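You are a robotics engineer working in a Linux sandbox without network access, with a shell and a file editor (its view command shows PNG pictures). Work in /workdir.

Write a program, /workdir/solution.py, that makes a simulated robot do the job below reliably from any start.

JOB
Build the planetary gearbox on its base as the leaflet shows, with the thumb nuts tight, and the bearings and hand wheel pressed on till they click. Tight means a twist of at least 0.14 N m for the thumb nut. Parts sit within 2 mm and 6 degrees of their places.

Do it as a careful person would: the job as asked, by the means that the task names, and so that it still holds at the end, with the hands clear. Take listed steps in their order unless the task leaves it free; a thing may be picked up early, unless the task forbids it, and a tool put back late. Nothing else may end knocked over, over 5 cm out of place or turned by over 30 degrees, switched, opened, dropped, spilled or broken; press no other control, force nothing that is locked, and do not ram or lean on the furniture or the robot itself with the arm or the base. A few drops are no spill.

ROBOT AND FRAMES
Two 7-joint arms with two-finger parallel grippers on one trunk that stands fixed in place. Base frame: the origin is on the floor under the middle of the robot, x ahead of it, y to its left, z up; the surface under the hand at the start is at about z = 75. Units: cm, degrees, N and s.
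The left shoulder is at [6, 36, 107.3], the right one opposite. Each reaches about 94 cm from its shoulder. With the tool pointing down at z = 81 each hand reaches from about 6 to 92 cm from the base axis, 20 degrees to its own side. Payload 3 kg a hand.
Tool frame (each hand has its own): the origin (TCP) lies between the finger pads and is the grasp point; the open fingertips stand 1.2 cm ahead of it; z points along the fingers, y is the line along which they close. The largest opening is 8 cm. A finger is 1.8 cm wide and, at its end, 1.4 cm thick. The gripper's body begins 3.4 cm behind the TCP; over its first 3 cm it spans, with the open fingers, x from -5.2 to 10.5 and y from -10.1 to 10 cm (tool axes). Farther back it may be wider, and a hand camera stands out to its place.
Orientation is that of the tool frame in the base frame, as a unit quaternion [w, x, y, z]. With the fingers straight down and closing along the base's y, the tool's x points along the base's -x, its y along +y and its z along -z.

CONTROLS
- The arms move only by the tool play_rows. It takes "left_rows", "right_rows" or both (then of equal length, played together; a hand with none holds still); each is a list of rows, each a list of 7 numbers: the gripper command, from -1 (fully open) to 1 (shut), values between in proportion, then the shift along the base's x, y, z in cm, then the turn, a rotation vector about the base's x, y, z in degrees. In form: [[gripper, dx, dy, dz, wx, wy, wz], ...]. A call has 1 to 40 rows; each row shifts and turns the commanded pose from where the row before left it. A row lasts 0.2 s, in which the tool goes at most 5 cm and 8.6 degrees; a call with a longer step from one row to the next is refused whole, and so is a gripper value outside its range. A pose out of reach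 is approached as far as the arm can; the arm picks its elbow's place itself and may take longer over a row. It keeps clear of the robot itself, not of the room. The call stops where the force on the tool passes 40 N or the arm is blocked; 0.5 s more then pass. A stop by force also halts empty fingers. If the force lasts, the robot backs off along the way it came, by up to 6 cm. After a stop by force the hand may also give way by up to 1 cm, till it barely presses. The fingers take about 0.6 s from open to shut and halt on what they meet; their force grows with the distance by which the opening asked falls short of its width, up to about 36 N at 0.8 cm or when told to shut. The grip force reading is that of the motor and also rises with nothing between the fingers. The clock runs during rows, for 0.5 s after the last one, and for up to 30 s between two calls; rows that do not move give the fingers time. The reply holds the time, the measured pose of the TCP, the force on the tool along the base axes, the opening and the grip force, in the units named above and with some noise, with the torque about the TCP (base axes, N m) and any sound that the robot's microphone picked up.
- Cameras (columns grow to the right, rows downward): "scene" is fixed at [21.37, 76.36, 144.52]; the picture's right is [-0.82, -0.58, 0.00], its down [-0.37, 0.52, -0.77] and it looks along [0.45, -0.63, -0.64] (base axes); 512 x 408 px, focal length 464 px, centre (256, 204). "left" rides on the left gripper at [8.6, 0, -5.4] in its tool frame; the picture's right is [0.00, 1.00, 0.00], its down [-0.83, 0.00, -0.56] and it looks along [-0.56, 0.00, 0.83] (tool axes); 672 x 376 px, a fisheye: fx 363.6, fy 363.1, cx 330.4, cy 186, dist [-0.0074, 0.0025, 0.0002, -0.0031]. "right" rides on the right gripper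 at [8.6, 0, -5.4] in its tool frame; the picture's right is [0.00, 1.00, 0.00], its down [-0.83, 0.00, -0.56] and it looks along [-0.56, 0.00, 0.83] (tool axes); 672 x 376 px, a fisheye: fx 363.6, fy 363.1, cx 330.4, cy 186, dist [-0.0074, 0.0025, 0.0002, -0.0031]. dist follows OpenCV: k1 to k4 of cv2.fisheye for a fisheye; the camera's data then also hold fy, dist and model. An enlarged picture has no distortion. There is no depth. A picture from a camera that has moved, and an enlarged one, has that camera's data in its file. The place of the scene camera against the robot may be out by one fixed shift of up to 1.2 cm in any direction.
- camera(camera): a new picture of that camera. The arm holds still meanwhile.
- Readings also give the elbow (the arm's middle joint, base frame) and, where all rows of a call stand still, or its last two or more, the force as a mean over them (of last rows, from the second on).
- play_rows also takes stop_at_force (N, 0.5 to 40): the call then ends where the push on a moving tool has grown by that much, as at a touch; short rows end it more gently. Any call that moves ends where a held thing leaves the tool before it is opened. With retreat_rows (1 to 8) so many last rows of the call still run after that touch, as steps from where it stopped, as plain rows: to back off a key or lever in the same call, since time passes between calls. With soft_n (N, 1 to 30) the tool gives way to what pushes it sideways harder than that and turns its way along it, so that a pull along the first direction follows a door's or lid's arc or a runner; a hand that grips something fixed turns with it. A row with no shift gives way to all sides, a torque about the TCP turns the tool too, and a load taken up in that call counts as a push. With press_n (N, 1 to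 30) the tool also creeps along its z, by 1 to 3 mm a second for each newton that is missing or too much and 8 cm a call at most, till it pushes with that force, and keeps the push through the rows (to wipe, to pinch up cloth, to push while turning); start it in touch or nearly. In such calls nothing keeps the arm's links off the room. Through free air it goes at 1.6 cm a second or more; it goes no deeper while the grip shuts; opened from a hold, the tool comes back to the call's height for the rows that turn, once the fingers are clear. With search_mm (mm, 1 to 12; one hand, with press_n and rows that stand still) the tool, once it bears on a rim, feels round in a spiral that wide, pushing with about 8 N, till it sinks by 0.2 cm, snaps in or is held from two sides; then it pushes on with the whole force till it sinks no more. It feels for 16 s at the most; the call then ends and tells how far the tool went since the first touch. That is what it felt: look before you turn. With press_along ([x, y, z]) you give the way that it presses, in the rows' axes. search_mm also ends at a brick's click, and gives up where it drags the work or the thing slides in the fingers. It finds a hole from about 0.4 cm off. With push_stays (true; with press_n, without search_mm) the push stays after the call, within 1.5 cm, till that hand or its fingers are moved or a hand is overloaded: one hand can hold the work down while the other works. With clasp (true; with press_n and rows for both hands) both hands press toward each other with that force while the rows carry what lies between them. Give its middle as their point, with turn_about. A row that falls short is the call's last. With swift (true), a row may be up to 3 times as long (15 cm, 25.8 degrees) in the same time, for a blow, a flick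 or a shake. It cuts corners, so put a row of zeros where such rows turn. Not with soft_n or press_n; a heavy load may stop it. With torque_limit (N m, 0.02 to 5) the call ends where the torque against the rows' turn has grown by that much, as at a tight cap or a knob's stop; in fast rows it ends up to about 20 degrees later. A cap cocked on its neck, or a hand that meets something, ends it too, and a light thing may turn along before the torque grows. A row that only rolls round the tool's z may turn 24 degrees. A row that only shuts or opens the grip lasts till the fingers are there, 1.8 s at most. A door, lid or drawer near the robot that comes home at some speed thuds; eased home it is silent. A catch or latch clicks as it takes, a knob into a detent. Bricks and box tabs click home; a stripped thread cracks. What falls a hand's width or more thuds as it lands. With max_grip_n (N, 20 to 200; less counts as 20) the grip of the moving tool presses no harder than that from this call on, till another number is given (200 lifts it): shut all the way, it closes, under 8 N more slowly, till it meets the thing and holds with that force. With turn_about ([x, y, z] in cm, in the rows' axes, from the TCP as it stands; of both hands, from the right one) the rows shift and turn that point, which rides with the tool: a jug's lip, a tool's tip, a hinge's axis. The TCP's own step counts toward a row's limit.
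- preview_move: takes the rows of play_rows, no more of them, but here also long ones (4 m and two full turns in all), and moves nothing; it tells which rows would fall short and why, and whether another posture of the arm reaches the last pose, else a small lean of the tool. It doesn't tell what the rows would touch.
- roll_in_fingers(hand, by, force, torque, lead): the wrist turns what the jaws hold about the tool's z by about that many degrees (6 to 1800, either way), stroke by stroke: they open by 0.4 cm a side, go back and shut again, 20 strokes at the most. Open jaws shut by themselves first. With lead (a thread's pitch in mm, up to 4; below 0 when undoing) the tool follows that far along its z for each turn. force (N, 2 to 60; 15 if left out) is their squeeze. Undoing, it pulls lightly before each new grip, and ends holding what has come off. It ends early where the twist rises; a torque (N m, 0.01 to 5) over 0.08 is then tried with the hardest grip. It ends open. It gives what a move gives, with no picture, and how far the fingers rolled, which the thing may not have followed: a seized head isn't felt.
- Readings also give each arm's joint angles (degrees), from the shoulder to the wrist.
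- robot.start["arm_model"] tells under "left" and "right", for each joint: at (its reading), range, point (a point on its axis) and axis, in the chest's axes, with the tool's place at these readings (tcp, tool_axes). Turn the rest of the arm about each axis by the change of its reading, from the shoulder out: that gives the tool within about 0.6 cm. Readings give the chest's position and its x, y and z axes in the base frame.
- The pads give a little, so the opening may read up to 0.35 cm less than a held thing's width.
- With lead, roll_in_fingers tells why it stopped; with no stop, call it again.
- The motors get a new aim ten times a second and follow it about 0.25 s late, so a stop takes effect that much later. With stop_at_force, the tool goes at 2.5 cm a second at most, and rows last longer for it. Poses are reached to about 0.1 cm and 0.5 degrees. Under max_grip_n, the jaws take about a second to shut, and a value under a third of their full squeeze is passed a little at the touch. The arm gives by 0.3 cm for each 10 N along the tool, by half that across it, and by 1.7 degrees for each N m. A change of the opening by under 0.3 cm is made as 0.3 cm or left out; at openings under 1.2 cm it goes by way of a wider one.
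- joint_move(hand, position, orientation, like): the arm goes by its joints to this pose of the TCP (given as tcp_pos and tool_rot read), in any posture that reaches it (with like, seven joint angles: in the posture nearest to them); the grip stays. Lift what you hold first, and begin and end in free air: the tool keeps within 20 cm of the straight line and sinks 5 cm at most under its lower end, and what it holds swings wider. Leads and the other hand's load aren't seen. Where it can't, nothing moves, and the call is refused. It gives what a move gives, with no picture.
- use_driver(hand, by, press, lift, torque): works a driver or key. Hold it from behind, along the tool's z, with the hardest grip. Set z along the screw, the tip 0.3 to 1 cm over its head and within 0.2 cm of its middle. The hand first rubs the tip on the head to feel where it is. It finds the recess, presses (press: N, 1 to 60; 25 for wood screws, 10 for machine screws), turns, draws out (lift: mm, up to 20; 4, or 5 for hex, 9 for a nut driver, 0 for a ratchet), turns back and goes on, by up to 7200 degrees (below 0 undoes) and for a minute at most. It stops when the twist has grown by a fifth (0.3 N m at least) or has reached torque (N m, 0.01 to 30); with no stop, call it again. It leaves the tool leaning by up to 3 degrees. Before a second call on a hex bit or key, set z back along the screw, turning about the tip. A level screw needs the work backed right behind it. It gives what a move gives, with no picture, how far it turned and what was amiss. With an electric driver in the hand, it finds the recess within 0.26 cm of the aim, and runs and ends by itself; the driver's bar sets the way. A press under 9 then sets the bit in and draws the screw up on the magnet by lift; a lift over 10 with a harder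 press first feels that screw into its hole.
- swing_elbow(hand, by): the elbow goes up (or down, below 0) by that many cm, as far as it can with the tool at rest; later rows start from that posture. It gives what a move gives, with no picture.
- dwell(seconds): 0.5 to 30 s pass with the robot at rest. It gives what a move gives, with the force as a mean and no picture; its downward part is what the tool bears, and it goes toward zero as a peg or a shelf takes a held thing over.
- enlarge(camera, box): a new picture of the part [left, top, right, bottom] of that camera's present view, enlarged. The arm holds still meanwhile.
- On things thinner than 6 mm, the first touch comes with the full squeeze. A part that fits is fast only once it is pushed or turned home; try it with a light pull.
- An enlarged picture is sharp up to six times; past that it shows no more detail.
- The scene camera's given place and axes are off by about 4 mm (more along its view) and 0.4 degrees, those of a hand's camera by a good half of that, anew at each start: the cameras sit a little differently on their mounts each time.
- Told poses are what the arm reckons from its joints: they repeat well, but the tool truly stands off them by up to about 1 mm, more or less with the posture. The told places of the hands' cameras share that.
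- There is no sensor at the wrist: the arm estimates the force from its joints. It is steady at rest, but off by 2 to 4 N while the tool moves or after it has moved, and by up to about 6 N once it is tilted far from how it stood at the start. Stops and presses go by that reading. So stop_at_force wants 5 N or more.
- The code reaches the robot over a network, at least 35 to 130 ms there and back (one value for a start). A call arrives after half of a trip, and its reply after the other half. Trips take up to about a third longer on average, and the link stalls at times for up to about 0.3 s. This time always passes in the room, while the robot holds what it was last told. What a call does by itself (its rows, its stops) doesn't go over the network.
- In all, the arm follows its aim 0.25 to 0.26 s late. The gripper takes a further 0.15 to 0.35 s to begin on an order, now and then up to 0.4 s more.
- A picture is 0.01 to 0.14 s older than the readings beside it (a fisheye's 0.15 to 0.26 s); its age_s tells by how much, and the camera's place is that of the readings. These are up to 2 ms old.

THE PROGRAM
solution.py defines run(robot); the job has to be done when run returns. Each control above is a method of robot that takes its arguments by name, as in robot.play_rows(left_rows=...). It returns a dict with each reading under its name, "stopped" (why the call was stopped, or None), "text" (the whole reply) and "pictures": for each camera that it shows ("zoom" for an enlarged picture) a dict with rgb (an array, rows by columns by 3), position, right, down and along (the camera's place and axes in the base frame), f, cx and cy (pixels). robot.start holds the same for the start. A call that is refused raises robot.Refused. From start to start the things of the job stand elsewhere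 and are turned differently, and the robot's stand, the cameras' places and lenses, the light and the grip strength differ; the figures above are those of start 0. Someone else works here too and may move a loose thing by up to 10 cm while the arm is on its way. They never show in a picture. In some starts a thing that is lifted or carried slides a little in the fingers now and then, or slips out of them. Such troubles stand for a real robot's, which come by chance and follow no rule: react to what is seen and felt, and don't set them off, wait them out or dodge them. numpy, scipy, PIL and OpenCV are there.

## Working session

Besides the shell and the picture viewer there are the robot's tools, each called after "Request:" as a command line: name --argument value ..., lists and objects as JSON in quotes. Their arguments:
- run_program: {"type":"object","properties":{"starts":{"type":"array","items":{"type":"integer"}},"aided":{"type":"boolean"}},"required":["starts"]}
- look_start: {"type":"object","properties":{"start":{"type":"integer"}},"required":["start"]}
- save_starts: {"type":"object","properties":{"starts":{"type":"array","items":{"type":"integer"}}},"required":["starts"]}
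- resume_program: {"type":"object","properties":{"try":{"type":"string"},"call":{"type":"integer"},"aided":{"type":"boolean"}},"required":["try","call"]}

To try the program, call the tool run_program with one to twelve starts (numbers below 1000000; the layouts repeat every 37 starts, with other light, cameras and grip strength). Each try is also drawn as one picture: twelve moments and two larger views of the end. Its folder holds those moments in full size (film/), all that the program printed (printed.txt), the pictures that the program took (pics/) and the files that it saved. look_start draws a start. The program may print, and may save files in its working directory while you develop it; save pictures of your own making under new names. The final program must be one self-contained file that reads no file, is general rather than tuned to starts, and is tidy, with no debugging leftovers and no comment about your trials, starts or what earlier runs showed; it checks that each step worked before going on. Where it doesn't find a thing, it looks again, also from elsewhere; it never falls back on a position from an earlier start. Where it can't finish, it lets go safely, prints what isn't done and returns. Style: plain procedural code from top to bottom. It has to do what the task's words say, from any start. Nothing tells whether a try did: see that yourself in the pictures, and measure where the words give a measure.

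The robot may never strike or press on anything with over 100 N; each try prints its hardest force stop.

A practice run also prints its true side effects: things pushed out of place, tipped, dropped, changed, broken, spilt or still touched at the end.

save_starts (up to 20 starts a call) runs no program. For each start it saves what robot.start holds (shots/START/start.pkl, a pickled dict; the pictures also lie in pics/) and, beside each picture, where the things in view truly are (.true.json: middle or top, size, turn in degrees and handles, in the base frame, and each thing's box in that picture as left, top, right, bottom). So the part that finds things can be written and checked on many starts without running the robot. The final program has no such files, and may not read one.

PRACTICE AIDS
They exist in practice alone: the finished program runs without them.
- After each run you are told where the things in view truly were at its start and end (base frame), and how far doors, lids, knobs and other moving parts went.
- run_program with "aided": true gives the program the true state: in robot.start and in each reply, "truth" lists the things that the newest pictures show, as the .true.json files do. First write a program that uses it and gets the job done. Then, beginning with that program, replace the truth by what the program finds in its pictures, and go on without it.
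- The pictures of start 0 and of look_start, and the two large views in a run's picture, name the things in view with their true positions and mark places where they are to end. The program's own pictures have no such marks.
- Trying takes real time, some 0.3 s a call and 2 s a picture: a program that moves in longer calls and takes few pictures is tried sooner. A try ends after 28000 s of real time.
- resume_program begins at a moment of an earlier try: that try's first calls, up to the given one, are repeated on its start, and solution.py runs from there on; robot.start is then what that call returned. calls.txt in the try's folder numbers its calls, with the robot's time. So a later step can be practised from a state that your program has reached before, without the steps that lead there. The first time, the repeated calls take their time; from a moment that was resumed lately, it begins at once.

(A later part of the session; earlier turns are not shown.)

```bash
cd /workdir; ls; ls src tools; wc -l src/*.py; cat tools/mk.sh; cat tools/dbg.py 2>/dev/null || cat src/dbg.py
```

```text
__pycache__
pics
runs
shots
solution.py
src
start0
tmp
tools
src:
a_shapes.py
b_vision.py
c_detect.py
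d_arm.py
e_plan.py
f_survey.py
g_handle.py
h_build.py

tools:
dbg.py
dev.py
e1.py
e2.py
e3.py
e4.py
e5.py
e6.py
e7.py
e8.py
e9.py
ed.py
fg.py
go.py
go6.py
h0.py
hs.py
lib0.py
m1.py
m2.py
mk.sh
mock.py
n1.py
n2.py
n3.py
rect.py
rs.sh
sheet.py
t1.py
td.py
tf.py
tm.py
tp.py
tp2.py
tq.py
truth.py
tt.py
  113 src/a_shapes.py
  208 src/b_vision.py
  155 src/c_detect.py
  212 src/d_arm.py
  155 src/e_plan.py
  119 src/f_survey.py
  181 src/g_handle.py
  347 src/h_build.py
 1490 total
#!/bin/bash
cd /workdir; cat src/[a-z]_*.py tools/dbg.py "$@" > solution.py; python3 -m py_compile solution.py


import pickle,base64,zlib,time as _time,sys as _sys
_J=[None]; _last={}; _t0=_time.time(); STOP_AFTER=[99]
def show(view,parts,others=(),label=''):
    im=(255*(view['rgb'][:,:,::-1]/255)**0.75).astype(np.uint8).copy()
    for k,part in enumerate(parts):
        e=visible_edges(view,part,backdrop(view,[*others,*parts[:k],*parts[k+1:]]))
        for p,t in zip(e['pixel'],e['tag']):
            cv2.circle(im,tuple((p*8).round().astype(int)),8,[(0,0,255),(255,0,255),(255,255,0),(0,255,0)][t[2]],-1,cv2.LINE_AA,3)
    cv2.putText(im,label,(4,660),0,0.6,(0,255,255),2)
    name=f'dbg_{_J[0].robot.n:04d}'; cv2.imwrite(name+'.jpg',im,[1,85]); return name
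def pp(part):
    return f"{part['kind']} {part['p'].round(2)} yaw {yaw_of(part):.1f} tilt {np.degrees(part['R'][:2,2]).round(1)} s {part.get('score',0):.2f}"
def st(job,tag,h):
    r=job.now; a=job.arms[h]; p,R=tool_pose(job,h)
    print(f"    [{job.robot.n}] {tag}: p {p} err {(p-a.p).round(2)} F {r[h+'_wrist_force']} M {r[h+'_moment']} w {r[h+'_gripper_width']} t {r['time_s']}")
def rel(job,part):
    q=(part['p']-job.base['p'])@job.base['R']
    return f"{part['kind']} r {np.hypot(*q[:2]):.3f} a {bearing_of(q):.1f} h {q[2]:.3f} yaw {wrap(yaw_of(part)-yaw_of(job.base),SYMMETRY.get(part['kind'],1)):.1f} tilt {np.degrees(np.linalg.norm(part['R'][:2,2])):.1f} s {part.get('score',0):.2f}"
class Counter:
    def __init__(s,robot,n=0): s._r=robot; s.n=n; s.start=robot.start; s.Refused=robot.Refused
    def __getattr__(s,name):
        f=getattr(s._r,name)
        def g(**k):
            r=f(**k)
            s.n+=1
            extra=[l for l in r.get('text','').split('\n') if l and not l.startswith(('left_','right_','chest','time_s','left joints','right joints','stopped in','stops so far'))]
            if name!='enlarge' and (extra or r.get('stopped')): print(f'    [{s.n}] >>',str(r.get('stopped'))[:130],'|',' / '.join(extra)[:300])
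            return r
        return g
def state_of(job): return {k:v for k,v in vars(job).items() if k not in('robot','now')}
def checkpoint(job,name):
    open(f'cp_{job.robot.n:04d}.txt','w').write(base64.b64encode(zlib.compress(pickle.dumps((job.robot.n,state_of(job))))).decode())
    print('=== call',job.robot.n,name,'t',job.now['time_s'],'real %.0f'%(_time.time()-_t0),'cpu %.0f'%_time.process_time())
def restore(robot,text):
    n,d=pickle.loads(zlib.decompress(base64.b64decode(text)))
    job=SimpleNamespace(robot=Counter(robot,n),now=dict(robot.start),**dict(base_lost=False)|d); _J[0]=job
    return job
def after(name):
    def deco(post):
        if name not in globals(): return
        f=globals()[name]
        def g(*a,**k):
            r=f(*a,**k); post(r,*a,**k); return r
        globals()[name]=g
    return deco
def before(name):
    def deco(pre):
        if name not in globals(): return
        f=globals()[name]
        def g(*a,**k):
            pre(*a,**k); return f(*a,**k)
        globals()[name]=g
    return deco
@after('new_job')
def _(job,robot): job.robot=Counter(robot); _J[0]=job
@after('take_picture')
def _(view,job,hand,*a):
    _last['view']=view
    d={k:v for k,v in state_of(job).items() if k not in('bare','clutter')}
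    pickle.dump((view|dict(rgb=cv2.imencode('.jpg',view['rgb'],[1,96,cv2.IMWRITE_JPEG_SAMPLING_FACTOR,cv2.IMWRITE_JPEG_SAMPLING_FACTOR_444])[1],gradients={}),d,{k:v for k,v in job.now.items() if k!='pictures'}),open(f'view_{job.robot.n:04d}.pkl','wb'))
@after('take_stock')
def _(r,job,views):
    print('stock',r,'front',job.front,[pp(t) for t in job.trays],pp(job.base) if job.base else None)
    print('   ','; '.join(f"{p['kind'][:3]} {p['p'][0]:.1f},{p['p'][1]:.1f},{p['p'][2]:.1f} {p['score']:.2f}" for p in job.loose))
@after('calibrate')
def _(r,job,hand): print('mount',hand,job.arms[hand].mount.round(3))
@before('measure_part')
def _(job,hand,part,*a): _last['part']=dict(part)
@after('measure_part')
def _(r,job,hand,part,*a): print('  located',pp(part),(part['p']-_last['part']['p']).round(2),'%.0f'%wrap(yaw_of(part)-yaw_of(_last['part'])),show(_last['view'],[part],neighbours(job,part)))
@before('measure_held')
def _(job,hand,*a,**k): _last['held']=held_part(job,hand)
@after('measure_held')
def _(r,job,hand,*a,**k):
    h=_last['held']; R=tool_pose(job,hand)[1]; r=held_part(job,hand); d=(r['p']-h['p'])@R
    print('  held',pp(r),'moved',d.round(2),Rotation.from_matrix(R.T@r['R']@h['R'].T@R).as_rotvec(degrees=True).round(1),'w',job.now[hand+'_gripper_width'],show(_last['view'],[r]),'SLID'*int(np.linalg.norm(d)>0.2))
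def gg(grip): return ' '.join(f'{k}={np.round(v,2).tolist()}' for k,v in vars(grip).items())
@before('pick_up')
def _(job,hand,part,goal,grip): print('pick',hand,pp(part),'->',goal['p'].round(1),gg(grip))
@after('pick_up')
def _(r,job,hand,*a): print('  grip',gg(job.arms[hand].grip))
@before('look_at_base')
def _(job,hand,*a,**k): _last['base']=dict(job.base)
@after('look_at_base')
def _(view,job,hand,*a,**k):
    d=job.base['p']-_last['base']['p']
    print('  base',pp(job.base),d.round(2),show(view,[job.base,*job.stack[-5:],*view['carried']],job.stack[:-5]),'BASEMOVED'*int(np.linalg.norm(d)>0.2))
@after('look_at_stack')
def _(view,job,hand,*a,**k):
    t=[p for p in job.stack[-5:] if p['kind'] in TURNING]
    if t: print('     ',' | '.join(rel(job,p)[:3]+rel(job,p)[len(p['kind']):].replace(' tilt',' t') for p in t))
@after('line_up')
def _(goal,job,hand): print('  approach',miss(job,hand,goal).round(3),'F',force_on(job,hand))
@after('wiggle')
def _(r,job,hand,*a): st(job,'wiggled',hand)
@after('insert')
def _(r,job,hand,goal,*a): print('  inserted',miss(job,hand,goal).round(3),'F',force_on(job,hand))
@after('measure_seat')
def _(r,job,hand): print('  SEAT',rel(job,job.stack[-1]),'high %.2f'%r)
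@after('set_down')
def _(r,job,*a): print('  set down',pp(job.loose[-1]))
@after('twist_on')
def _(r,job,hand): print('  twist %.2f'%r)
@after('spin')
def _(r,job,hand,by,**k):
    if by<-20: st(job,'spun %d to %.0f G %.0f'%(by,job.arms[hand].yaw,job.now[hand+'_grip_force']),hand)
    elif by<0: print('      Mz',job.now[hand+'_moment'][2])
@before('next_move')
def _(job):
    checkpoint(job,'STEP %d %s'%(steps_done(job),STEPS[steps_done(job)][0]))
@before('back_off')
def _(job):
    checkpoint(job,'BACKOFF'); _last['n']=_last.get('n',0)+1
    if _last['n']>STOP_AFTER[0]: raise SystemExit('stop')
@after('play')
def _(r,job,hand,*a,**k):
    if r['stopped'] or _sys._getframe(2).f_code.co_name in('press_home',): st(job,'play',hand)
```

```bash
cd /workdir; cat src/d_arm.py src/e_plan.py
```

```text
DOWN = np.diag([-1.0, 1.0, -1.0])
UP = np.array([0.0, 0.0, 1.0])
TIP = 1.2
CRUISE = 87.5
SIDES = {"left": 1, "right": -1}


class Setback(Exception):
    """The present try at a step has failed, and the step is to be begun again."""


def note(job, reply):
    job.now.update(reply)
    if any(line.startswith("heard") and ("snap" in line or "click" in line) for line in reply["text"].splitlines()):
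        job.clicks += 1
    return reply


def holder(job):
    """The hand that holds a part, if any."""
    return next((hand for hand in SIDES if job.arms[hand].held), None)


def tool_axes(yaw, lean=0.0):
    """Fingers down; at yaw 0 the camera is on the robot's side, and a lean above 0 is toward the camera."""
    return turn(yaw) @ turn(-lean, "y") @ DOWN


def tool_pose(job, hand):
    w, x, y, z = job.now[hand + "_tool_rot"]
    return np.array(job.now[hand + "_tcp_pos"], float), Rotation.from_quat([x, y, z, w]).as_matrix()


def force_on(job, hand):
    return np.array(job.now[hand + "_wrist_force"], float)


def held_part(job, hand):
    """Where the thing in this hand is now."""
    place, axes = tool_pose(job, hand)
    held = job.arms[hand].held
    return held | dict(p=place + axes @ held["p"], R=axes @ held["R"])


def take_hold(job, hand, part):
    place, axes = tool_pose(job, hand)
    job.arms[hand].held = part | dict(p=(part["p"] - place) @ axes, R=axes.T @ part["R"])


def resume_aim(job, hand):
    """Takes the commanded pose to be the measured one, as it is after a stop."""
    arm = job.arms[hand]
    arm.p, arm.R = tool_pose(job, hand)
    arm.yaw += wrap(bearing_of(arm.R[:, 1]) - 90 - arm.yaw)
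    arm.lean = float(np.degrees(np.arcsin(arm.R[:, 2] @ toward(arm.yaw))))


def rest(job, hand):
    note(job, job.robot.dwell(seconds=0.5))
    resume_aim(job, hand)
    held = job.arms[hand].held
    if held and job.now[hand + "_gripper_width"] < GRIPS[held["kind"]][0] - 0.55:
        job.arms[hand].held, job.stale = None, True
        raise Setback(f"the {held['kind']} slipped out of the fingers")


def play(job, hand, steps, **options):
    rows = [[job.arms[hand].jaws, *map(float, step)] for step in steps]
    return note(job, job.robot.play_rows(**{hand + "_rows": rows}, **options))


def glide(job, hand, place, yaw=None, lean=None, pace=4.0, **options):
    """A straight move, `pace` cm a row. Tells whether it got to its end."""
    arm = job.arms[hand]
    start = np.array([*arm.p, arm.yaw, arm.lean])
    end = np.array([*place, arm.yaw if yaw is None else yaw, arm.lean if lean is None else lean])
    count = int(np.ceil(max(np.linalg.norm((end - start)[:3]) / pace, np.linalg.norm((end - start)[3:]) / 7.5, 1)))
    share = np.ones(count) if count < 3 or pace < 1 else np.array([0.3, 0.7, *np.ones(count - 1), 0.7, 0.3])
    points = start + np.outer(np.cumsum(share) / share.sum(), end - start)
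    for i in range(0, len(points), 40):
        steps = []
        for point in points[i:i + 40]:
            axes = tool_axes(*point[3:])
            steps.append([*(point[:3] - arm.p), *Rotation.from_matrix(axes @ arm.R.T).as_rotvec(degrees=True)])
            arm.p, arm.R, arm.yaw, arm.lean = point[:3], axes, point[3], point[4]
        reply = play(job, hand, steps, **options)
        if reply["stopped"] or "out of reach" in reply["text"]:
            arm.yaw = min(points[i:i + 40, 3], key=lambda y: abs(wrap(bearing_of(tool_pose(job, hand)[1][:, 1]) - 90 - y)))
            rest(job, hand)
            return False
    return True


def spin(job, hand, by):
    """Turns the upright tool about its own axis, anticlockwise from above."""
    arm, count = job.arms[hand], int(abs(by) // 22) + 1
    if play(job, hand, [[0, 0, 0, 0, 0, by / count]] * count)["stopped"]:
        arm.yaw += by / 2
        set_jaws(job, hand, job.now[hand + "_gripper_width"] + 0.8 * (not arm.held))
        rest(job, hand)
        raise Setback(f"the {hand} hand met something as it turned")
    arm.yaw += by
    arm.R = turn(by) @ arm.R


def set_jaws(job, hand, opening):
    job.arms[hand].jaws = float(np.clip(1 - opening / 4, -1, 1))
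    play(job, hand, np.zeros((3, 6)))
    return job.now[hand + "_gripper_width"]


def spare_reach(job, hand, tip, axes):
    """How much farther from the shoulder the wrist could be."""
    flange = tip - (20.7 + TIP) * axes[:, 2] - job.arms[hand].shoulder
    axial = flange @ axes[:, 2]
    return 71.9 - float(np.hypot(axial, np.sqrt(flange @ flange - axial ** 2) - 8.8))


def outward_yaw(job, hand, place):
    """The yaw that turns the camera to the arm's shoulder."""
    return bearing_of(place - job.arms[hand].shoulder)


def distance_from(job, hand, place):
    return np.linalg.norm(place[..., :2] - job.arms[hand].shoulder[:2], axis=-1)


def within_reach(job, hand, place, yaw, lean):
    """The place, drawn toward the shoulder as far as the arm needs."""
    axes = tool_axes(yaw, lean)
    return place - toward(outward_yaw(job, hand, place), max(0.6 - spare_reach(job, hand, place + TIP * axes[:, 2], axes), 0))


def travel(job, hand, place, yaw, lean=0.0, height=CRUISE):
    """Goes up to `height`, across, and down to the place, or as near to it as the arm reaches."""
    arm, place = job.arms[hand], within_reach(job, hand, np.array(place, float), yaw, lean)
    if arm.p[2] < height - 0.5:
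        glide(job, hand, within_reach(job, hand, np.array([*arm.p[:2], height]), arm.yaw, arm.lean), pace=2.5)
    above = within_reach(job, hand, np.array([*place[:2], max(height, place[2])]), yaw, lean)
    way = np.linspace([*arm.p, arm.yaw, arm.lean], [*above, yaw, lean], 12)
    # A leaning hand reaches less far at other yaws, so it may have to turn upright and nearer to the shoulder.
    short = max(np.linalg.norm(within_reach(job, hand, point[:3], *point[3:]) - point[:3]) for point in way[1:-1])
    if short > 0.3:
        for point in way[[0, -1]]:
            inward = toward(outward_yaw(job, hand, point[:3]), max(distance_from(job, hand, point) - 77, 0))
            glide(job, hand, point[:3] - inward, point[3], 0)
    arrived = glide(job, hand, above, yaw, lean) and (place[2] > height - 0.1 or glide(job, hand, place, pace=2.0))
    rest(job, hand)
    if not arrived:
        raise Setback(f"the {hand} hand did not get to {place.round()}")


def park(job, hand):
    if not job.arms[hand].parked:
        travel(job, hand, [58, 45 * SIDES[hand], 104], 0)
        job.arms[hand].parked = True


def call_on(job, hand):
    """Gets the other hand out of this one's way."""
    park(job, "left" if hand == "right" else "right")
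    job.arms[hand].parked = False


def remounted(view, mount):
    """The view with its camera's pose corrected for how the camera sits on its mount."""
    eye, axes = view["told"]
    error = Rotation.from_rotvec(mount[3:] @ axes, degrees=True).as_matrix()
    return view | dict(eye=eye + mount[:3] @ axes, axes=axes @ error.T)


def take_picture(job, hand, box):
    picture = job.robot.enlarge(camera=hand, box=[int(v) for v in box])["pictures"]["zoom"]
    left, _, right = np.linalg.svd(np.array([picture["right"], picture["down"], picture["along"]], float))
    place, axes = tool_pose(job, hand)
    width = job.now[hand + "_gripper_width"]
    fingers = [dict(kind="finger", p=place + axes @ [0, side * width / 2, TIP], R=axes @ np.diag([-side, side, -1.0]))
               for side in (1, -1)]
    view = dict(rgb=picture["rgb"], told=(np.array(picture["position"], float), left @ right), f=picture["f"],
                centre=np.array([picture["cx"], picture["cy"]]) - 0.5, gradients={}, fingers=fingers, hand=hand,
                carried=[held_part(job, hand)] if job.arms[hand].held else [])
    return remounted(view, job.arms[hand].mount)


def look(job, hand, centre, radius):
    """An enlarged picture of what lies within `radius` of `centre`."""
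    arm = job.arms[hand]
    place, axes = tool_pose(job, hand)
    ray = arm.lens_axes @ ((centre - place) @ axes - arm.lens_place)
    off_axis = np.hypot(ray[0], ray[1]) + 1e-9
    middle = arm.lens_centre + arm.lens_f * np.arctan2(off_axis, ray[2]) * ray[:2] / off_axis
    half = np.clip(arm.lens_f * np.arctan(radius / np.linalg.norm(ray)), 54, arm.lens_size[1] / 2)
    middle = np.clip(middle, half, arm.lens_size - half)
    return take_picture(job, hand, (*(middle - half), *(middle + half)))


def new_job(robot):
    job = SimpleNamespace(robot=robot, now=dict(robot.start), arms={}, clicks=0, stale=True, base_lost=False, base_near=False,
                          base=None, stack=[], loose=[], trays=[], stands=[])
    for hand in SIDES:
        picture = robot.start["pictures"][hand]
        place, axes = tool_pose(job, hand)
        job.arms[hand] = SimpleNamespace(
            yaw=0.0, jaws=-1.0, held=None, grip=None, tries=0, parked=False, calibrated=False, mount=np.zeros(6),
            lens_place=(picture["position"] - place) @ axes,
            lens_axes=np.array([picture["right"], picture["down"], picture["along"]]) @ axes, lens_f=picture["f"],
            lens_centre=np.array([picture["cx"], picture["cy"]]), lens_size=np.array(picture["rgb"].shape[1::-1]),
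            shoulder=np.array(robot.start["chest position"]) + robot.start["arm_model"][hand]["point"][0])
        resume_aim(job, hand)
    return job


# Boxes in the tool frame: from x, to x, from y, to y, and how far above the fingertips each begins.
FINGER_BOXES = np.array([[-0.9, 0.9, 0.0, 1.45, 0.0], [-0.9, 0.9, 0.3, 2.05, 1.7], [-0.9, 0.9, 0.8, 2.6, 2.5],
                         [-1.1, 1.1, 1.0, 2.65, 3.3]])
BODY_BOXES = np.array([[-1.97, 1.97, -10.1, 10.1, 4.6], [-5.2, 0, -2.5, 2.5, 5.7], [7.0, 10.5, -3.0, 3.0, 4.6],
                       [0, 10.5, -3.0, 3.0, 7.6]])
# Per part: the width gripped, the hand's yaws against the part's, the farthest offset along the pads,
# and the heights of the fingertips over the part's underside, the best first.
GRIPS = {"bearing": (3.0, (0,), 0.45, (0.4,)),
         "output carrier": (4.5, range(0, 120, 5), 0.45, (1.1,)),
         "upper carrier": (4.5, range(0, 360, 10), 0.45, (0.2, 0.4)),
         "planet": (1.86, (10, 30), 0.3, (0.3, 0.55)),
         "sun gear": (0.89, (0, 90, 180, 270), 0.3, (1.45,)),
         "input gear": (0.96, (0, 10, 20, 30), 0.0, (2.4,)),
         "ring gear": (5.96, (0, 60), 0.6, (0.3,)),
         "spacer ring": (5.96, (0, 60), 0.6, (0.25,)),
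         "cover": (5.96, (0, 60), 0.6, (0.2,)),
         "thumb nut": (2.12, (0,), 0.3, (0.5,)),
         "hand wheel": (2.96, (0,), 0.3, (0.8,))}
YAW_RANGE = {"left": (-195, 105), "right": (-105, 195)}
SMALL_LEANS = (0, 4, -4, 7, -8, 10, -12)
LARGE_LEANS = (0, 6, -6, 12, -12, -18, -24, -30, -36, -42)


def surface_points(kind):
    points = []
    grid = np.mgrid[-6:6.1:0.6, -6:6.1:0.6].reshape(2, -1).T
    for solid in SHAPES[kind]:
        rim = np.vstack([loop[::2] for loop in solid["points"]])
        inside = [point for point in grid
                  if sum(cv2.pointPolygonTest(loop.astype(np.float32), point, False) > 0 for loop in solid["loops"]) == 1]
        points.append(np.pad(np.vstack([rim, *inside]), ((0, 0), (0, 1)), constant_values=solid["top"]))
        for level in np.arange(solid["top"] - 0.7, solid["foot"] + 0.7, -0.7):
            points.append(np.pad(rim, ((0, 0), (0, 1)), constant_values=level))
    return np.vstack(points)


SURFACES = {kind: surface_points(kind) for kind in SHAPES}


def surface_of(part):
    return SURFACES[part["kind"]] @ part["R"].T + part["p"]


def height_of(part):
    return max(solid["top"] for solid in SHAPES[part["kind"]])


def middle_of(part):
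    return part["p"] + part["R"][:, 2] * height_of(part) / 2


def radius_of(part):
    return float(np.linalg.norm(surface_of(part) - middle_of(part), axis=1).max())


def neighbours(job, part):
    near = [other for other in (job.base, *job.stack, *job.loose, *job.stands)
            if other and other is not part and np.linalg.norm(other["p"] - part["p"]) < 18]
    return near + job.trays


def obstacles(job, place, part):
    """Points on all but the part that a hand might touch whose fingertips are at the place."""
    things = [other for other in neighbours(job, dict(p=place)) if other is not part]
    points = np.vstack([job.clutter, *map(surface_of, things)])
    distance = np.linalg.norm((points - place)[:, :2], axis=1)
    return points[(distance < 13) & (points[:, 2] > place[2] + np.where(distance < 7.5, -0.8, 1.2))]


def clearance(points, tip, axes, shut, opened):
    """The least gap between the points and a hand that comes down to `tip` and moves its fingers there."""
    if not len(points):
        return 9.0
    x, y, z = ((points - tip) @ axes).T
    y = np.abs(y)
    boxes = np.vstack([FINGER_BOXES + [0, 0, shut / 2, opened / 2, 0], BODY_BOXES]).T[:, :, None]
    return float(np.max([boxes[0] - x, x - boxes[1], boxes[2] - y, y - boxes[3], boxes[4] + z], 0).min())


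def like_yaws(pose):
    """The yaws at which a part would be as good as in this pose."""
    return yaw_of(pose) + np.array(pose.get("turns", np.arange(0, 360, SYMMETRY.get(pose["kind"], 10))))


def fingertips(part, grip, yaw):
    return part["p"] + grip.height * UP - toward(yaw, grip.offset)


def best_approach(job, hand, pose, grip, points, gap, liked=None):
    """Of the yaws that give this grip on a part in this pose: the best one's merit, its clearance, and the yaw."""
    width = GRIPS[pose["kind"]][0]
    outward = outward_yaw(job, hand, pose["p"])
    low, high = np.add(YAW_RANGE[hand], outward)
    liked = outward if liked is None else liked
    best = (-np.inf, -np.inf, None)
    yaws = low + (like_yaws(pose) + grip.turn - low) % 360
    for yaw in sorted(yaws[yaws < high], key=lambda y: abs(y - liked)):
        cost = 0.15 * ((yaw - liked) / 90) ** 2
        tip, axes = fingertips(pose, grip, yaw), tool_axes(yaw, grip.lean)
        if 0.45 - cost > best[0] and spare_reach(job, hand, tip, axes) > 0.8:
            room = clearance(points, tip, axes, width, width + gap)
            if pose["kind"] in ("planet", "ring gear", "spacer ring", "cover"):
                own = surface_of(pose | dict(R=turn(yaw - grip.turn)))
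                jutting = own[np.abs((own - tip) @ axes[:, 1]) > width / 2 + 0.05]
                room = min(room, 0.1 + clearance(jutting, tip, axes, width, width + gap))
            best = max(best, (min(room, 0.45) - cost - 3 * max(0.15 - room, 0), room, yaw))
    return best


def plan_grip(job, hand, part, goal, leans, least_room=0.03):
    """A grip that has room both where the part lies and where it goes, or None."""
    _, turns, farthest, heights = GRIPS[part["kind"]]
    offsets = np.arange(-farthest, farthest + 0.01, 0.15)
    if goal.get("centred"):
        offsets, leans = (0,), (0,)
    grips = [SimpleNamespace(turn=angle, offset=offset - 0.01 * lean, height=height + 0.014 * abs(lean), lean=lean,
                             cost=0.25 * offset ** 2 + 0.015 * abs(lean) + 0.6 * (height - heights[0]))
             for angle in turns for offset in offsets for height in heights for lean in leans]
    here, there = [obstacles(job, end["p"] + heights[0] * UP, part) for end in (part, goal)]
    best, best_merit = None, -np.inf
    for grip in sorted(grips, key=lambda g: g.cost):
        if 0.9 - grip.cost <= best_merit + 0.03:
            break
        take_merit, take_room, grip.take_yaw = best_approach(job, hand, part, grip, here, 0.9)
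        if take_room > least_room and take_merit + 0.45 - grip.cost > best_merit:
            liked = grip.take_yaw if abs(grip.lean) > 12 else None
            put_merit, put_room, grip.put_yaw = best_approach(job, hand, goal, grip, there, 0.45, liked)
            if put_room > 0.03 and put_merit + take_merit - grip.cost > best_merit:
                best, best_merit = grip, put_merit + take_merit - grip.cost
                grip.rooms = (take_room, put_room)
    return best


def free_spots(job, part, hands):
    """Poses for the part on bare table or tray, the easiest for these hands first."""
    free = (job.bare & (GRID[..., 0] > job.front + 1)).astype(np.uint8)
    for other in (job.base, *job.loose, *job.stands, *job.trays):
        if other is not part:
            outline = (SHAPES[other["kind"]][other["kind"] == "output carrier"]["loops"][0] @ other["R"][:2, :2].T
                       + other["p"][:2] - GRID[0, 0]) / CELL
            cv2.drawContours(free, [outline[:, ::-1].round().astype(np.int32)], 0, 0, 4 if other["kind"] == "tray" else -1)
    room = cv2.distanceTransform(free, cv2.DIST_L2, 5) * CELL - np.linalg.norm(SURFACES[part["kind"]][:, :2], axis=1).max()
    merit = 50 + np.minimum(room, 3.5) - 0.02 * np.linalg.norm(GRID - part["p"][:2], axis=2)
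    merit -= 0.5 * np.maximum(11 - np.linalg.norm(GRID - job.base["p"][:2], axis=2), 0)
    for hand, far in zip(hands, (77, 77 + 5 * (hands[0] != hands[1]))):
        merit -= 0.6 * np.maximum(distance_from(job, hand, GRID) - far, 0)
    merit *= room > 0.3
    spots = []
    while len(spots) < 10 and merit.max() > 0:
        place = GRID[np.unravel_index(merit.argmax(), merit.shape)]
        spots.append(thing(part["kind"], [*place, floor_at(job.trays, place)]) | dict(turns=np.arange(0, 360, 10)))
        merit *= np.linalg.norm(GRID - place, axis=2) > 2.5
    return spots
```

```bash
cd /workdir; cat src/f_survey.py src/g_handle.py
```

```text
# Where the hands go for wide pictures: x, y to the hand's own side, and yaw. The second round is for what is missing.
SURVEY_ROUNDS = [{"left": [(62, 22, 0), (62, 50, 0)], "right": [(62, 5, 0), (62, 33, 0)]},
                 {"left": [(74, 10, 0), (74, 38, 0), (68, 62, 0)], "right": [(74, 18, 0), (72, 48, 0)]}]
WIDE_BOX = (170, 0, 490, 320)


def wide_views(job, poses):
    views = []
    for hand in SIDES:
        call_on(job, hand)
        if job.arms[hand].jaws > -1 and not job.arms[hand].held:
            glide(job, hand, [*job.arms[hand].p[:2], max(job.arms[hand].p[2], CRUISE)])
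            set_jaws(job, hand, 8)
        for x, y, yaw in poses[hand]:
            travel(job, hand, [x, y * SIDES[hand], 106], yaw)
            views.append(take_picture(job, hand, WIDE_BOX))
    return views


def still_loose(job):
    """How many parts of each kind should be lying about."""
    taken = [part["kind"] for part in (job.base, *job.stack, *(arm.held for arm in job.arms.values())) if part]
    return {kind: entry[0] - taken.count(kind) for kind, entry in KIT.items() if entry[0] > taken.count(kind)}


def carried_along(job, base):
    """The built parts as they would stand with the base in this pose."""
    change = base["R"] @ job.base["R"].T
    return [part | dict(p=base["p"] + change @ (part["p"] - job.base["p"]), R=change @ part["R"]) for part in job.stack]


def shift_base(job, base):
    """The base, and with it all that is built on it, has been seen in a new pose."""
    for part, carried in zip(job.stack, carried_along(job, base)):
        part.update(carried)
    job.base.update(base)


def find_base(job, view, span, turns):
    """The base as this picture shows it, within `span` of where it is thought to be."""
    trials = []
    for angle in turns:
        base = job.base | dict(R=turn(angle) @ job.base["R"])
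        trials.append(search(view, base, carried_along(job, base) + view["carried"], span, step=max(0.1, span / 30)))
    base = max(trials, key=lambda trial: trial["score"])
    return fit([view], base, carried_along(job, base) + view["carried"], rise=0.1, reach=0.4)


def take_stock(job, views):
    """Finds the trays, the loose parts and the clutter anew. Tells whether every part was seen."""
    if job.base_lost:
        base = max((find_base(job, view, 12, range(-180, 180, 6)) for view in views), key=lambda seen: seen["score"])
        if base["score"] > 0.45:
            shift_base(job, base)
            job.base_lost = job.base_near = False
    views = [view | dict(carried=view["carried"] + job.stack) for view in views]
    job.front, job.trays = find_front_edge(views), find_trays(views)
    wanted = still_loose(job)
    job.loose = find_parts(views, wanted, job.trays, job.front, [job.base] if job.base else [])
    complete = len(job.loose) == sum(wanted.values())
    job.base = job.base or next((part for part in job.loose if part["kind"] == "base"), None)
    job.loose = [part for part in job.loose if part is not job.base]
    things = [part for part in (job.base, *job.stack, *job.loose, *job.stands, *job.trays) if part]
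    job.bare, job.clutter = map_table(views, things, job.front)
    return complete and not job.base_lost


def survey(job):
    views = []
    for poses in SURVEY_ROUNDS:
        views += wide_views(job, poses)
        if take_stock(job, views):
            break
    if not job.base or job.base_lost:
        raise Setback("the base is not to be seen")
    job.stale = False


def solve_mount(views, part, others):
    """Finds the camera's mount error from views of one level part. Gives it with the part's pose."""
    x = np.zeros(12 + 3 * len(views))
    spread = [0.3] * 3 + [0.4] * 3 + [2, 2, 0.08, 0.03, 0.03, 10] + [0.02] * (3 * len(views))
    for reach in (0.5, 0.4, 0.3, 0.25, 0.2, 0.12, 0.08, 0.06, 0.05):
        rows, offsets, weights = [], [], []
        for i, view in enumerate(views):
            view = remounted(view, x[:6])
            trial = moved(part, x[6:12] + [*x[12 + 3 * i:15 + 3 * i], 0, 0, 0])
            edges = visible_edges(view, trial, backdrop(view, others))
            offset, weight = measure_edges(view, edges, reach)
            block = np.zeros((len(offset), len(x)))
            block[:, :6] = -(pose_rows(edges, dict(p=view["eye"])).reshape(-1, 3) @ view["axes"].T).reshape(-1, 6)
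            block[:, 6:12] = pose_rows(edges, trial)
            block[:, 12 + 3 * i:15 + 3 * i] = edges["slope"]
            rows.append(block / edges["scale"])
            offsets.append(offset / edges["scale"])
            weights.append(weight)
        x += robust_solve(np.vstack(rows), np.concatenate(offsets), np.concatenate(weights), reach / 3, spread, x)
    return x[:6], moved(part, x[6:12])


def calibrate(job, hand):
    """Looks at a large part from three sides, to learn how the hand's camera sits on its mount."""
    large = [job.base, *(part for part in job.loose if part["kind"] in ("ring gear", "cover"))]
    part = min(large, key=lambda p: distance_from(job, hand, p["p"]) - 12 * (p is job.base))
    others, views = neighbours(job, part), []
    call_on(job, hand)
    for angle, height, back in ((0, 93, 3), (-80, 88, 0), (80, 88, 0)):
        yaw = outward_yaw(job, hand, part["p"]) + angle
        travel(job, hand, [*(part["p"] - toward(yaw, back))[:2], height], yaw)
        views.append(look(job, hand, middle_of(part), min(radius_of(part) + 1, 7.5)))
    seen = [fit([view], search(view, part, others, 0.8), others) for view in views]
    mount, pose = solve_mount(views, part | dict(p=np.mean([p["p"] for p in seen], 0)), others)
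    if min(fit([remounted(view, mount)], pose, others, slide=0.02)["score"] for view in views) < 0.35:
        job.stale = True
        raise Setback(f"the {part['kind']} did not show clearly")
    job.arms[hand].mount, job.arms[hand].calibrated = mount, True
    part.update(pose)


def measure_part(job, hand, part, span):
    """Measures a lying part from where the hand is, within `span` of where it is thought to be."""
    view, others = look(job, hand, middle_of(part), radius_of(part) + span), neighbours(job, part)
    turns = (-10, -5, 0, 5, 10) if part["kind"] in SYMMETRY else (0,)
    seen = fit([view], search(view, part, others, span, turns), others, rise=0.03)
    if span > 0.5:
        seen = likeliest_turn(view, seen, others)
    if seen["score"] < 0.45:
        job.stale = True
        raise Setback(f"the {part['kind']} is not where it was")
    part.update(seen)


def measure_held(job, hand):
    """Measures how the held thing sits in the fingers; it may have slid down in them."""
    held = held_part(job, hand)
    view, others = look(job, hand, middle_of(held) - 0.2 * UP, radius_of(held) + 0.5), neighbours(job, held)
    seen = fit([view], held, others, rise=0.15, tilt=1.5, reach=0.25)
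    for sag in (0.3, 0.6, 0.9, -0.3):
        trial = fit([view], held | dict(p=held["p"] - sag * UP), others, rise=0.15, tilt=3, reach=0.25)
        seen = trial if trial["score"] > seen["score"] + 0.04 else seen
    if seen["score"] < 0.4:
        rest(job, hand)
        raise Setback(f"the {held['kind']} does not show clearly in the fingers")
    take_hold(job, hand, likeliest_turn(view, seen, others) if held["kind"] == "sun gear" else seen)


def tool_place(part, grip, yaw):
    return fingertips(part, grip, yaw) - TIP * tool_axes(yaw, grip.lean)[:, 2]


def find_grip(job, hand, part, goal, leans):
    """The best grip; where the part lies cramped, one that may brush past a rim or a lead."""
    return plan_grip(job, hand, part, goal, leans) or plan_grip(job, hand, part, goal, leans, -0.25)


def pick_up(job, hand, part, goal, grip):
    """Takes the part with about the given grip, which a closer look may change."""
    arm, width = job.arms[hand], GRIPS[part["kind"]][0]
    call_on(job, hand)
    travel(job, hand, [*part["p"][:2], CRUISE], grip.take_yaw, grip.lean)
    measure_part(job, hand, part, 0.9)
    grip = find_grip(job, hand, part, goal, sorted({grip.lean, 0.7 * grip.lean, np.clip(1.15 * grip.lean, -43, 12)}))
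    if not grip:
        raise Setback(f"there is no room to grip the {part['kind']}")
    set_jaws(job, hand, width + 0.9)
    place = tool_place(part, grip, grip.take_yaw)
    travel(job, hand, place + (height_of(part) - grip.height + 0.8) * UP, grip.take_yaw, grip.lean, arm.p[2])
    before = yaw_of(part)
    measure_part(job, hand, part, 0.3)
    yaw = grip.take_yaw + wrap(yaw_of(part) - before)
    place = tool_place(part, grip, yaw)
    glide(job, hand, [*place[:2], arm.p[2] - 0.3], yaw, grip.lean, pace=0.3)
    if not glide(job, hand, place, pace=0.3, stop_at_force=9) and arm.p[2] > place[2] + 0.25:
        raise Setback(f"the fingers met something beside the {part['kind']}")
    if abs(set_jaws(job, hand, 0) - width + 0.15) > 0.4:
        set_jaws(job, hand, width + 0.9)
        raise Setback(f"the fingers did not close on the {part['kind']}")
    off_middle = (tool_pose(job, hand)[0] - part["p"]) @ arm.R[:, 1]
    take_hold(job, hand, part | dict(p=part["p"] + off_middle * arm.R[:, 1]))
    arm.grip, arm.tries = grip, 0
    job.loose = [other for other in job.loose if other is not part]
    if part["kind"] == "output carrier" and not job.stands:
        job.stands.append(thing("stand", part["p"]))
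    glide(job, hand, place + 3 * UP, pace=1.0)
    rest(job, hand)
    measure_held(job, hand)


def hold_pose(job, hand, goal):
    """The place and yaw of the tool that bring the held thing to the goal."""
    held, grip = job.arms[hand].held, job.arms[hand].grip
    yaw = grip.put_yaw
    if held["kind"] in SYMMETRY:
        yaw += min(wrap(like_yaws(goal) - bearing_of(tool_axes(yaw, grip.lean) @ held["R"][:, 0])), key=abs)
    return goal["p"] - tool_axes(yaw, grip.lean) @ held["p"], yaw


def aim_at(job, hand, goal):
    """Chooses the yaw at which the hand, gripping as it does, puts its part at the goal. Tells whether there is one."""
    arm = job.arms[hand]
    points = obstacles(job, goal["p"] + arm.grip.height * UP, None)
    _, room, yaw = best_approach(job, hand, goal, arm.grip, points, 0.45, arm.grip.put_yaw)
    arm.grip.put_yaw = yaw if room > 0 else arm.grip.put_yaw
    return room > 0


def carry_to(job, hand, goal, above=0.0, **options):
    place, yaw = hold_pose(job, hand, goal)
    return glide(job, hand, place + above * UP, yaw, job.arms[hand].grip.lean, **options)


def miss(job, hand, goal):
    return held_part(job, hand)["p"] - goal["p"]


def safe_height(job, hand):
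    """A height of the tool at which it and what it holds pass over the gearbox."""
    arm = job.arms[hand]
    top = max(part["p"][2] + height_of(part) for part in (job.base, *job.stack))
    hang = arm.held["p"][2] + radius_of(arm.held) * np.sin(np.radians(abs(arm.grip.lean))) if arm.held else 0
    return top + 1.2 + max(TIP, hang)


def let_go(job, hand):
    """Opens the fingers a little and draws them up. Gives the thing where it was left."""
    arm = job.arms[hand]
    part, arm.held = held_part(job, hand), None
    set_jaws(job, hand, max(GRIPS[part["kind"]][0] + 0.45, 1.3))
    glide(job, hand, arm.p + 1.2 * UP, pace=0.4)
    glide(job, hand, [*arm.p[:2], max(86.0, arm.p[2] + 1)], pace=2.0)
    return part


def set_down(job, hand, spot):
    place, yaw = hold_pose(job, hand, spot)
    travel(job, hand, place + 2 * UP, yaw, job.arms[hand].grip.lean, safe_height(job, hand))
    try:
        measure_held(job, hand)
    except Setback:
        if not job.arms[hand].held:
            raise
    carry_to(job, hand, spot, 0.6, pace=0.5, stop_at_force=9)
    carry_to(job, hand, spot, 0.0, pace=0.12, stop_at_force=7)
    part = let_go(job, hand)
    job.loose.append(thing(part["kind"], [*part["p"][:2], spot["p"][2]], yaw_of(part)))


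def put_away(job, hand):
    """Sets the held part down on a free spot."""
    for spot in free_spots(job, held_part(job, hand), (hands_for(job, job.base["p"], 200)[0], hand)):
        if aim_at(job, hand, spot):
            return set_down(job, hand, spot)
    raise Setback("there is no free spot to set a part down")


def hands_for(job, place, farthest):
    """The hands that have the place within that distance of their shoulder, the nearer first."""
    return sorted((hand for hand in SIDES if distance_from(job, hand, place) < farthest), key=lambda h: distance_from(job, h, place))


def plan_ferry(job, part, goal, builders, leans):
    """A hand, a spot and a grip to bring the part to where a builder can take it on to its goal, or None."""
    without = SimpleNamespace(**vars(job) | dict(loose=[other for other in job.loose if other is not part]))
    for builder in builders:
        for hand in hands_for(job, part["p"], 94):
            for spot in free_spots(job, part, (builder, hand)):
                grip = find_grip(job, hand, part, spot, LARGE_LEANS)
                if grip and plan_grip(without, builder, thing(part["kind"], spot["p"], grip.put_yaw - grip.turn), goal, leans):
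                    return hand, spot, grip


def fetch(job, goal):
    """Gets a part for the goal into a hand that can put it there, and gives that hand."""
    hand = holder(job)
    if hand:
        job.arms[hand].tries += 1
        if job.arms[hand].tries < 3 and aim_at(job, hand, goal):
            return hand
        put_away(job, hand)
    for leans, farthest in ((SMALL_LEANS, 83), (SMALL_LEANS, 83), (LARGE_LEANS, 88), (LARGE_LEANS, 88)):
        builders = hands_for(job, goal["p"], farthest)
        parts = [part for part in job.loose if part["kind"] == goal["kind"]]
        if not builders or not parts:
            continue
        parts.sort(key=lambda part: distance_from(job, builders[0], part["p"]))
        for hand in builders:
            for part in parts:
                grip = plan_grip(job, hand, part, goal, leans)
                if grip:
                    pick_up(job, hand, part, goal, grip)
                    return hand
        ferry = plan_ferry(job, parts[0], goal, builders, leans)
        if ferry:
            hand, spot, grip = ferry
            pick_up(job, hand, parts[0], spot, grip)
            set_down(job, hand, spot)
    job.stale = True
    raise Setback(f"no {goal['kind']} is to be had")
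```

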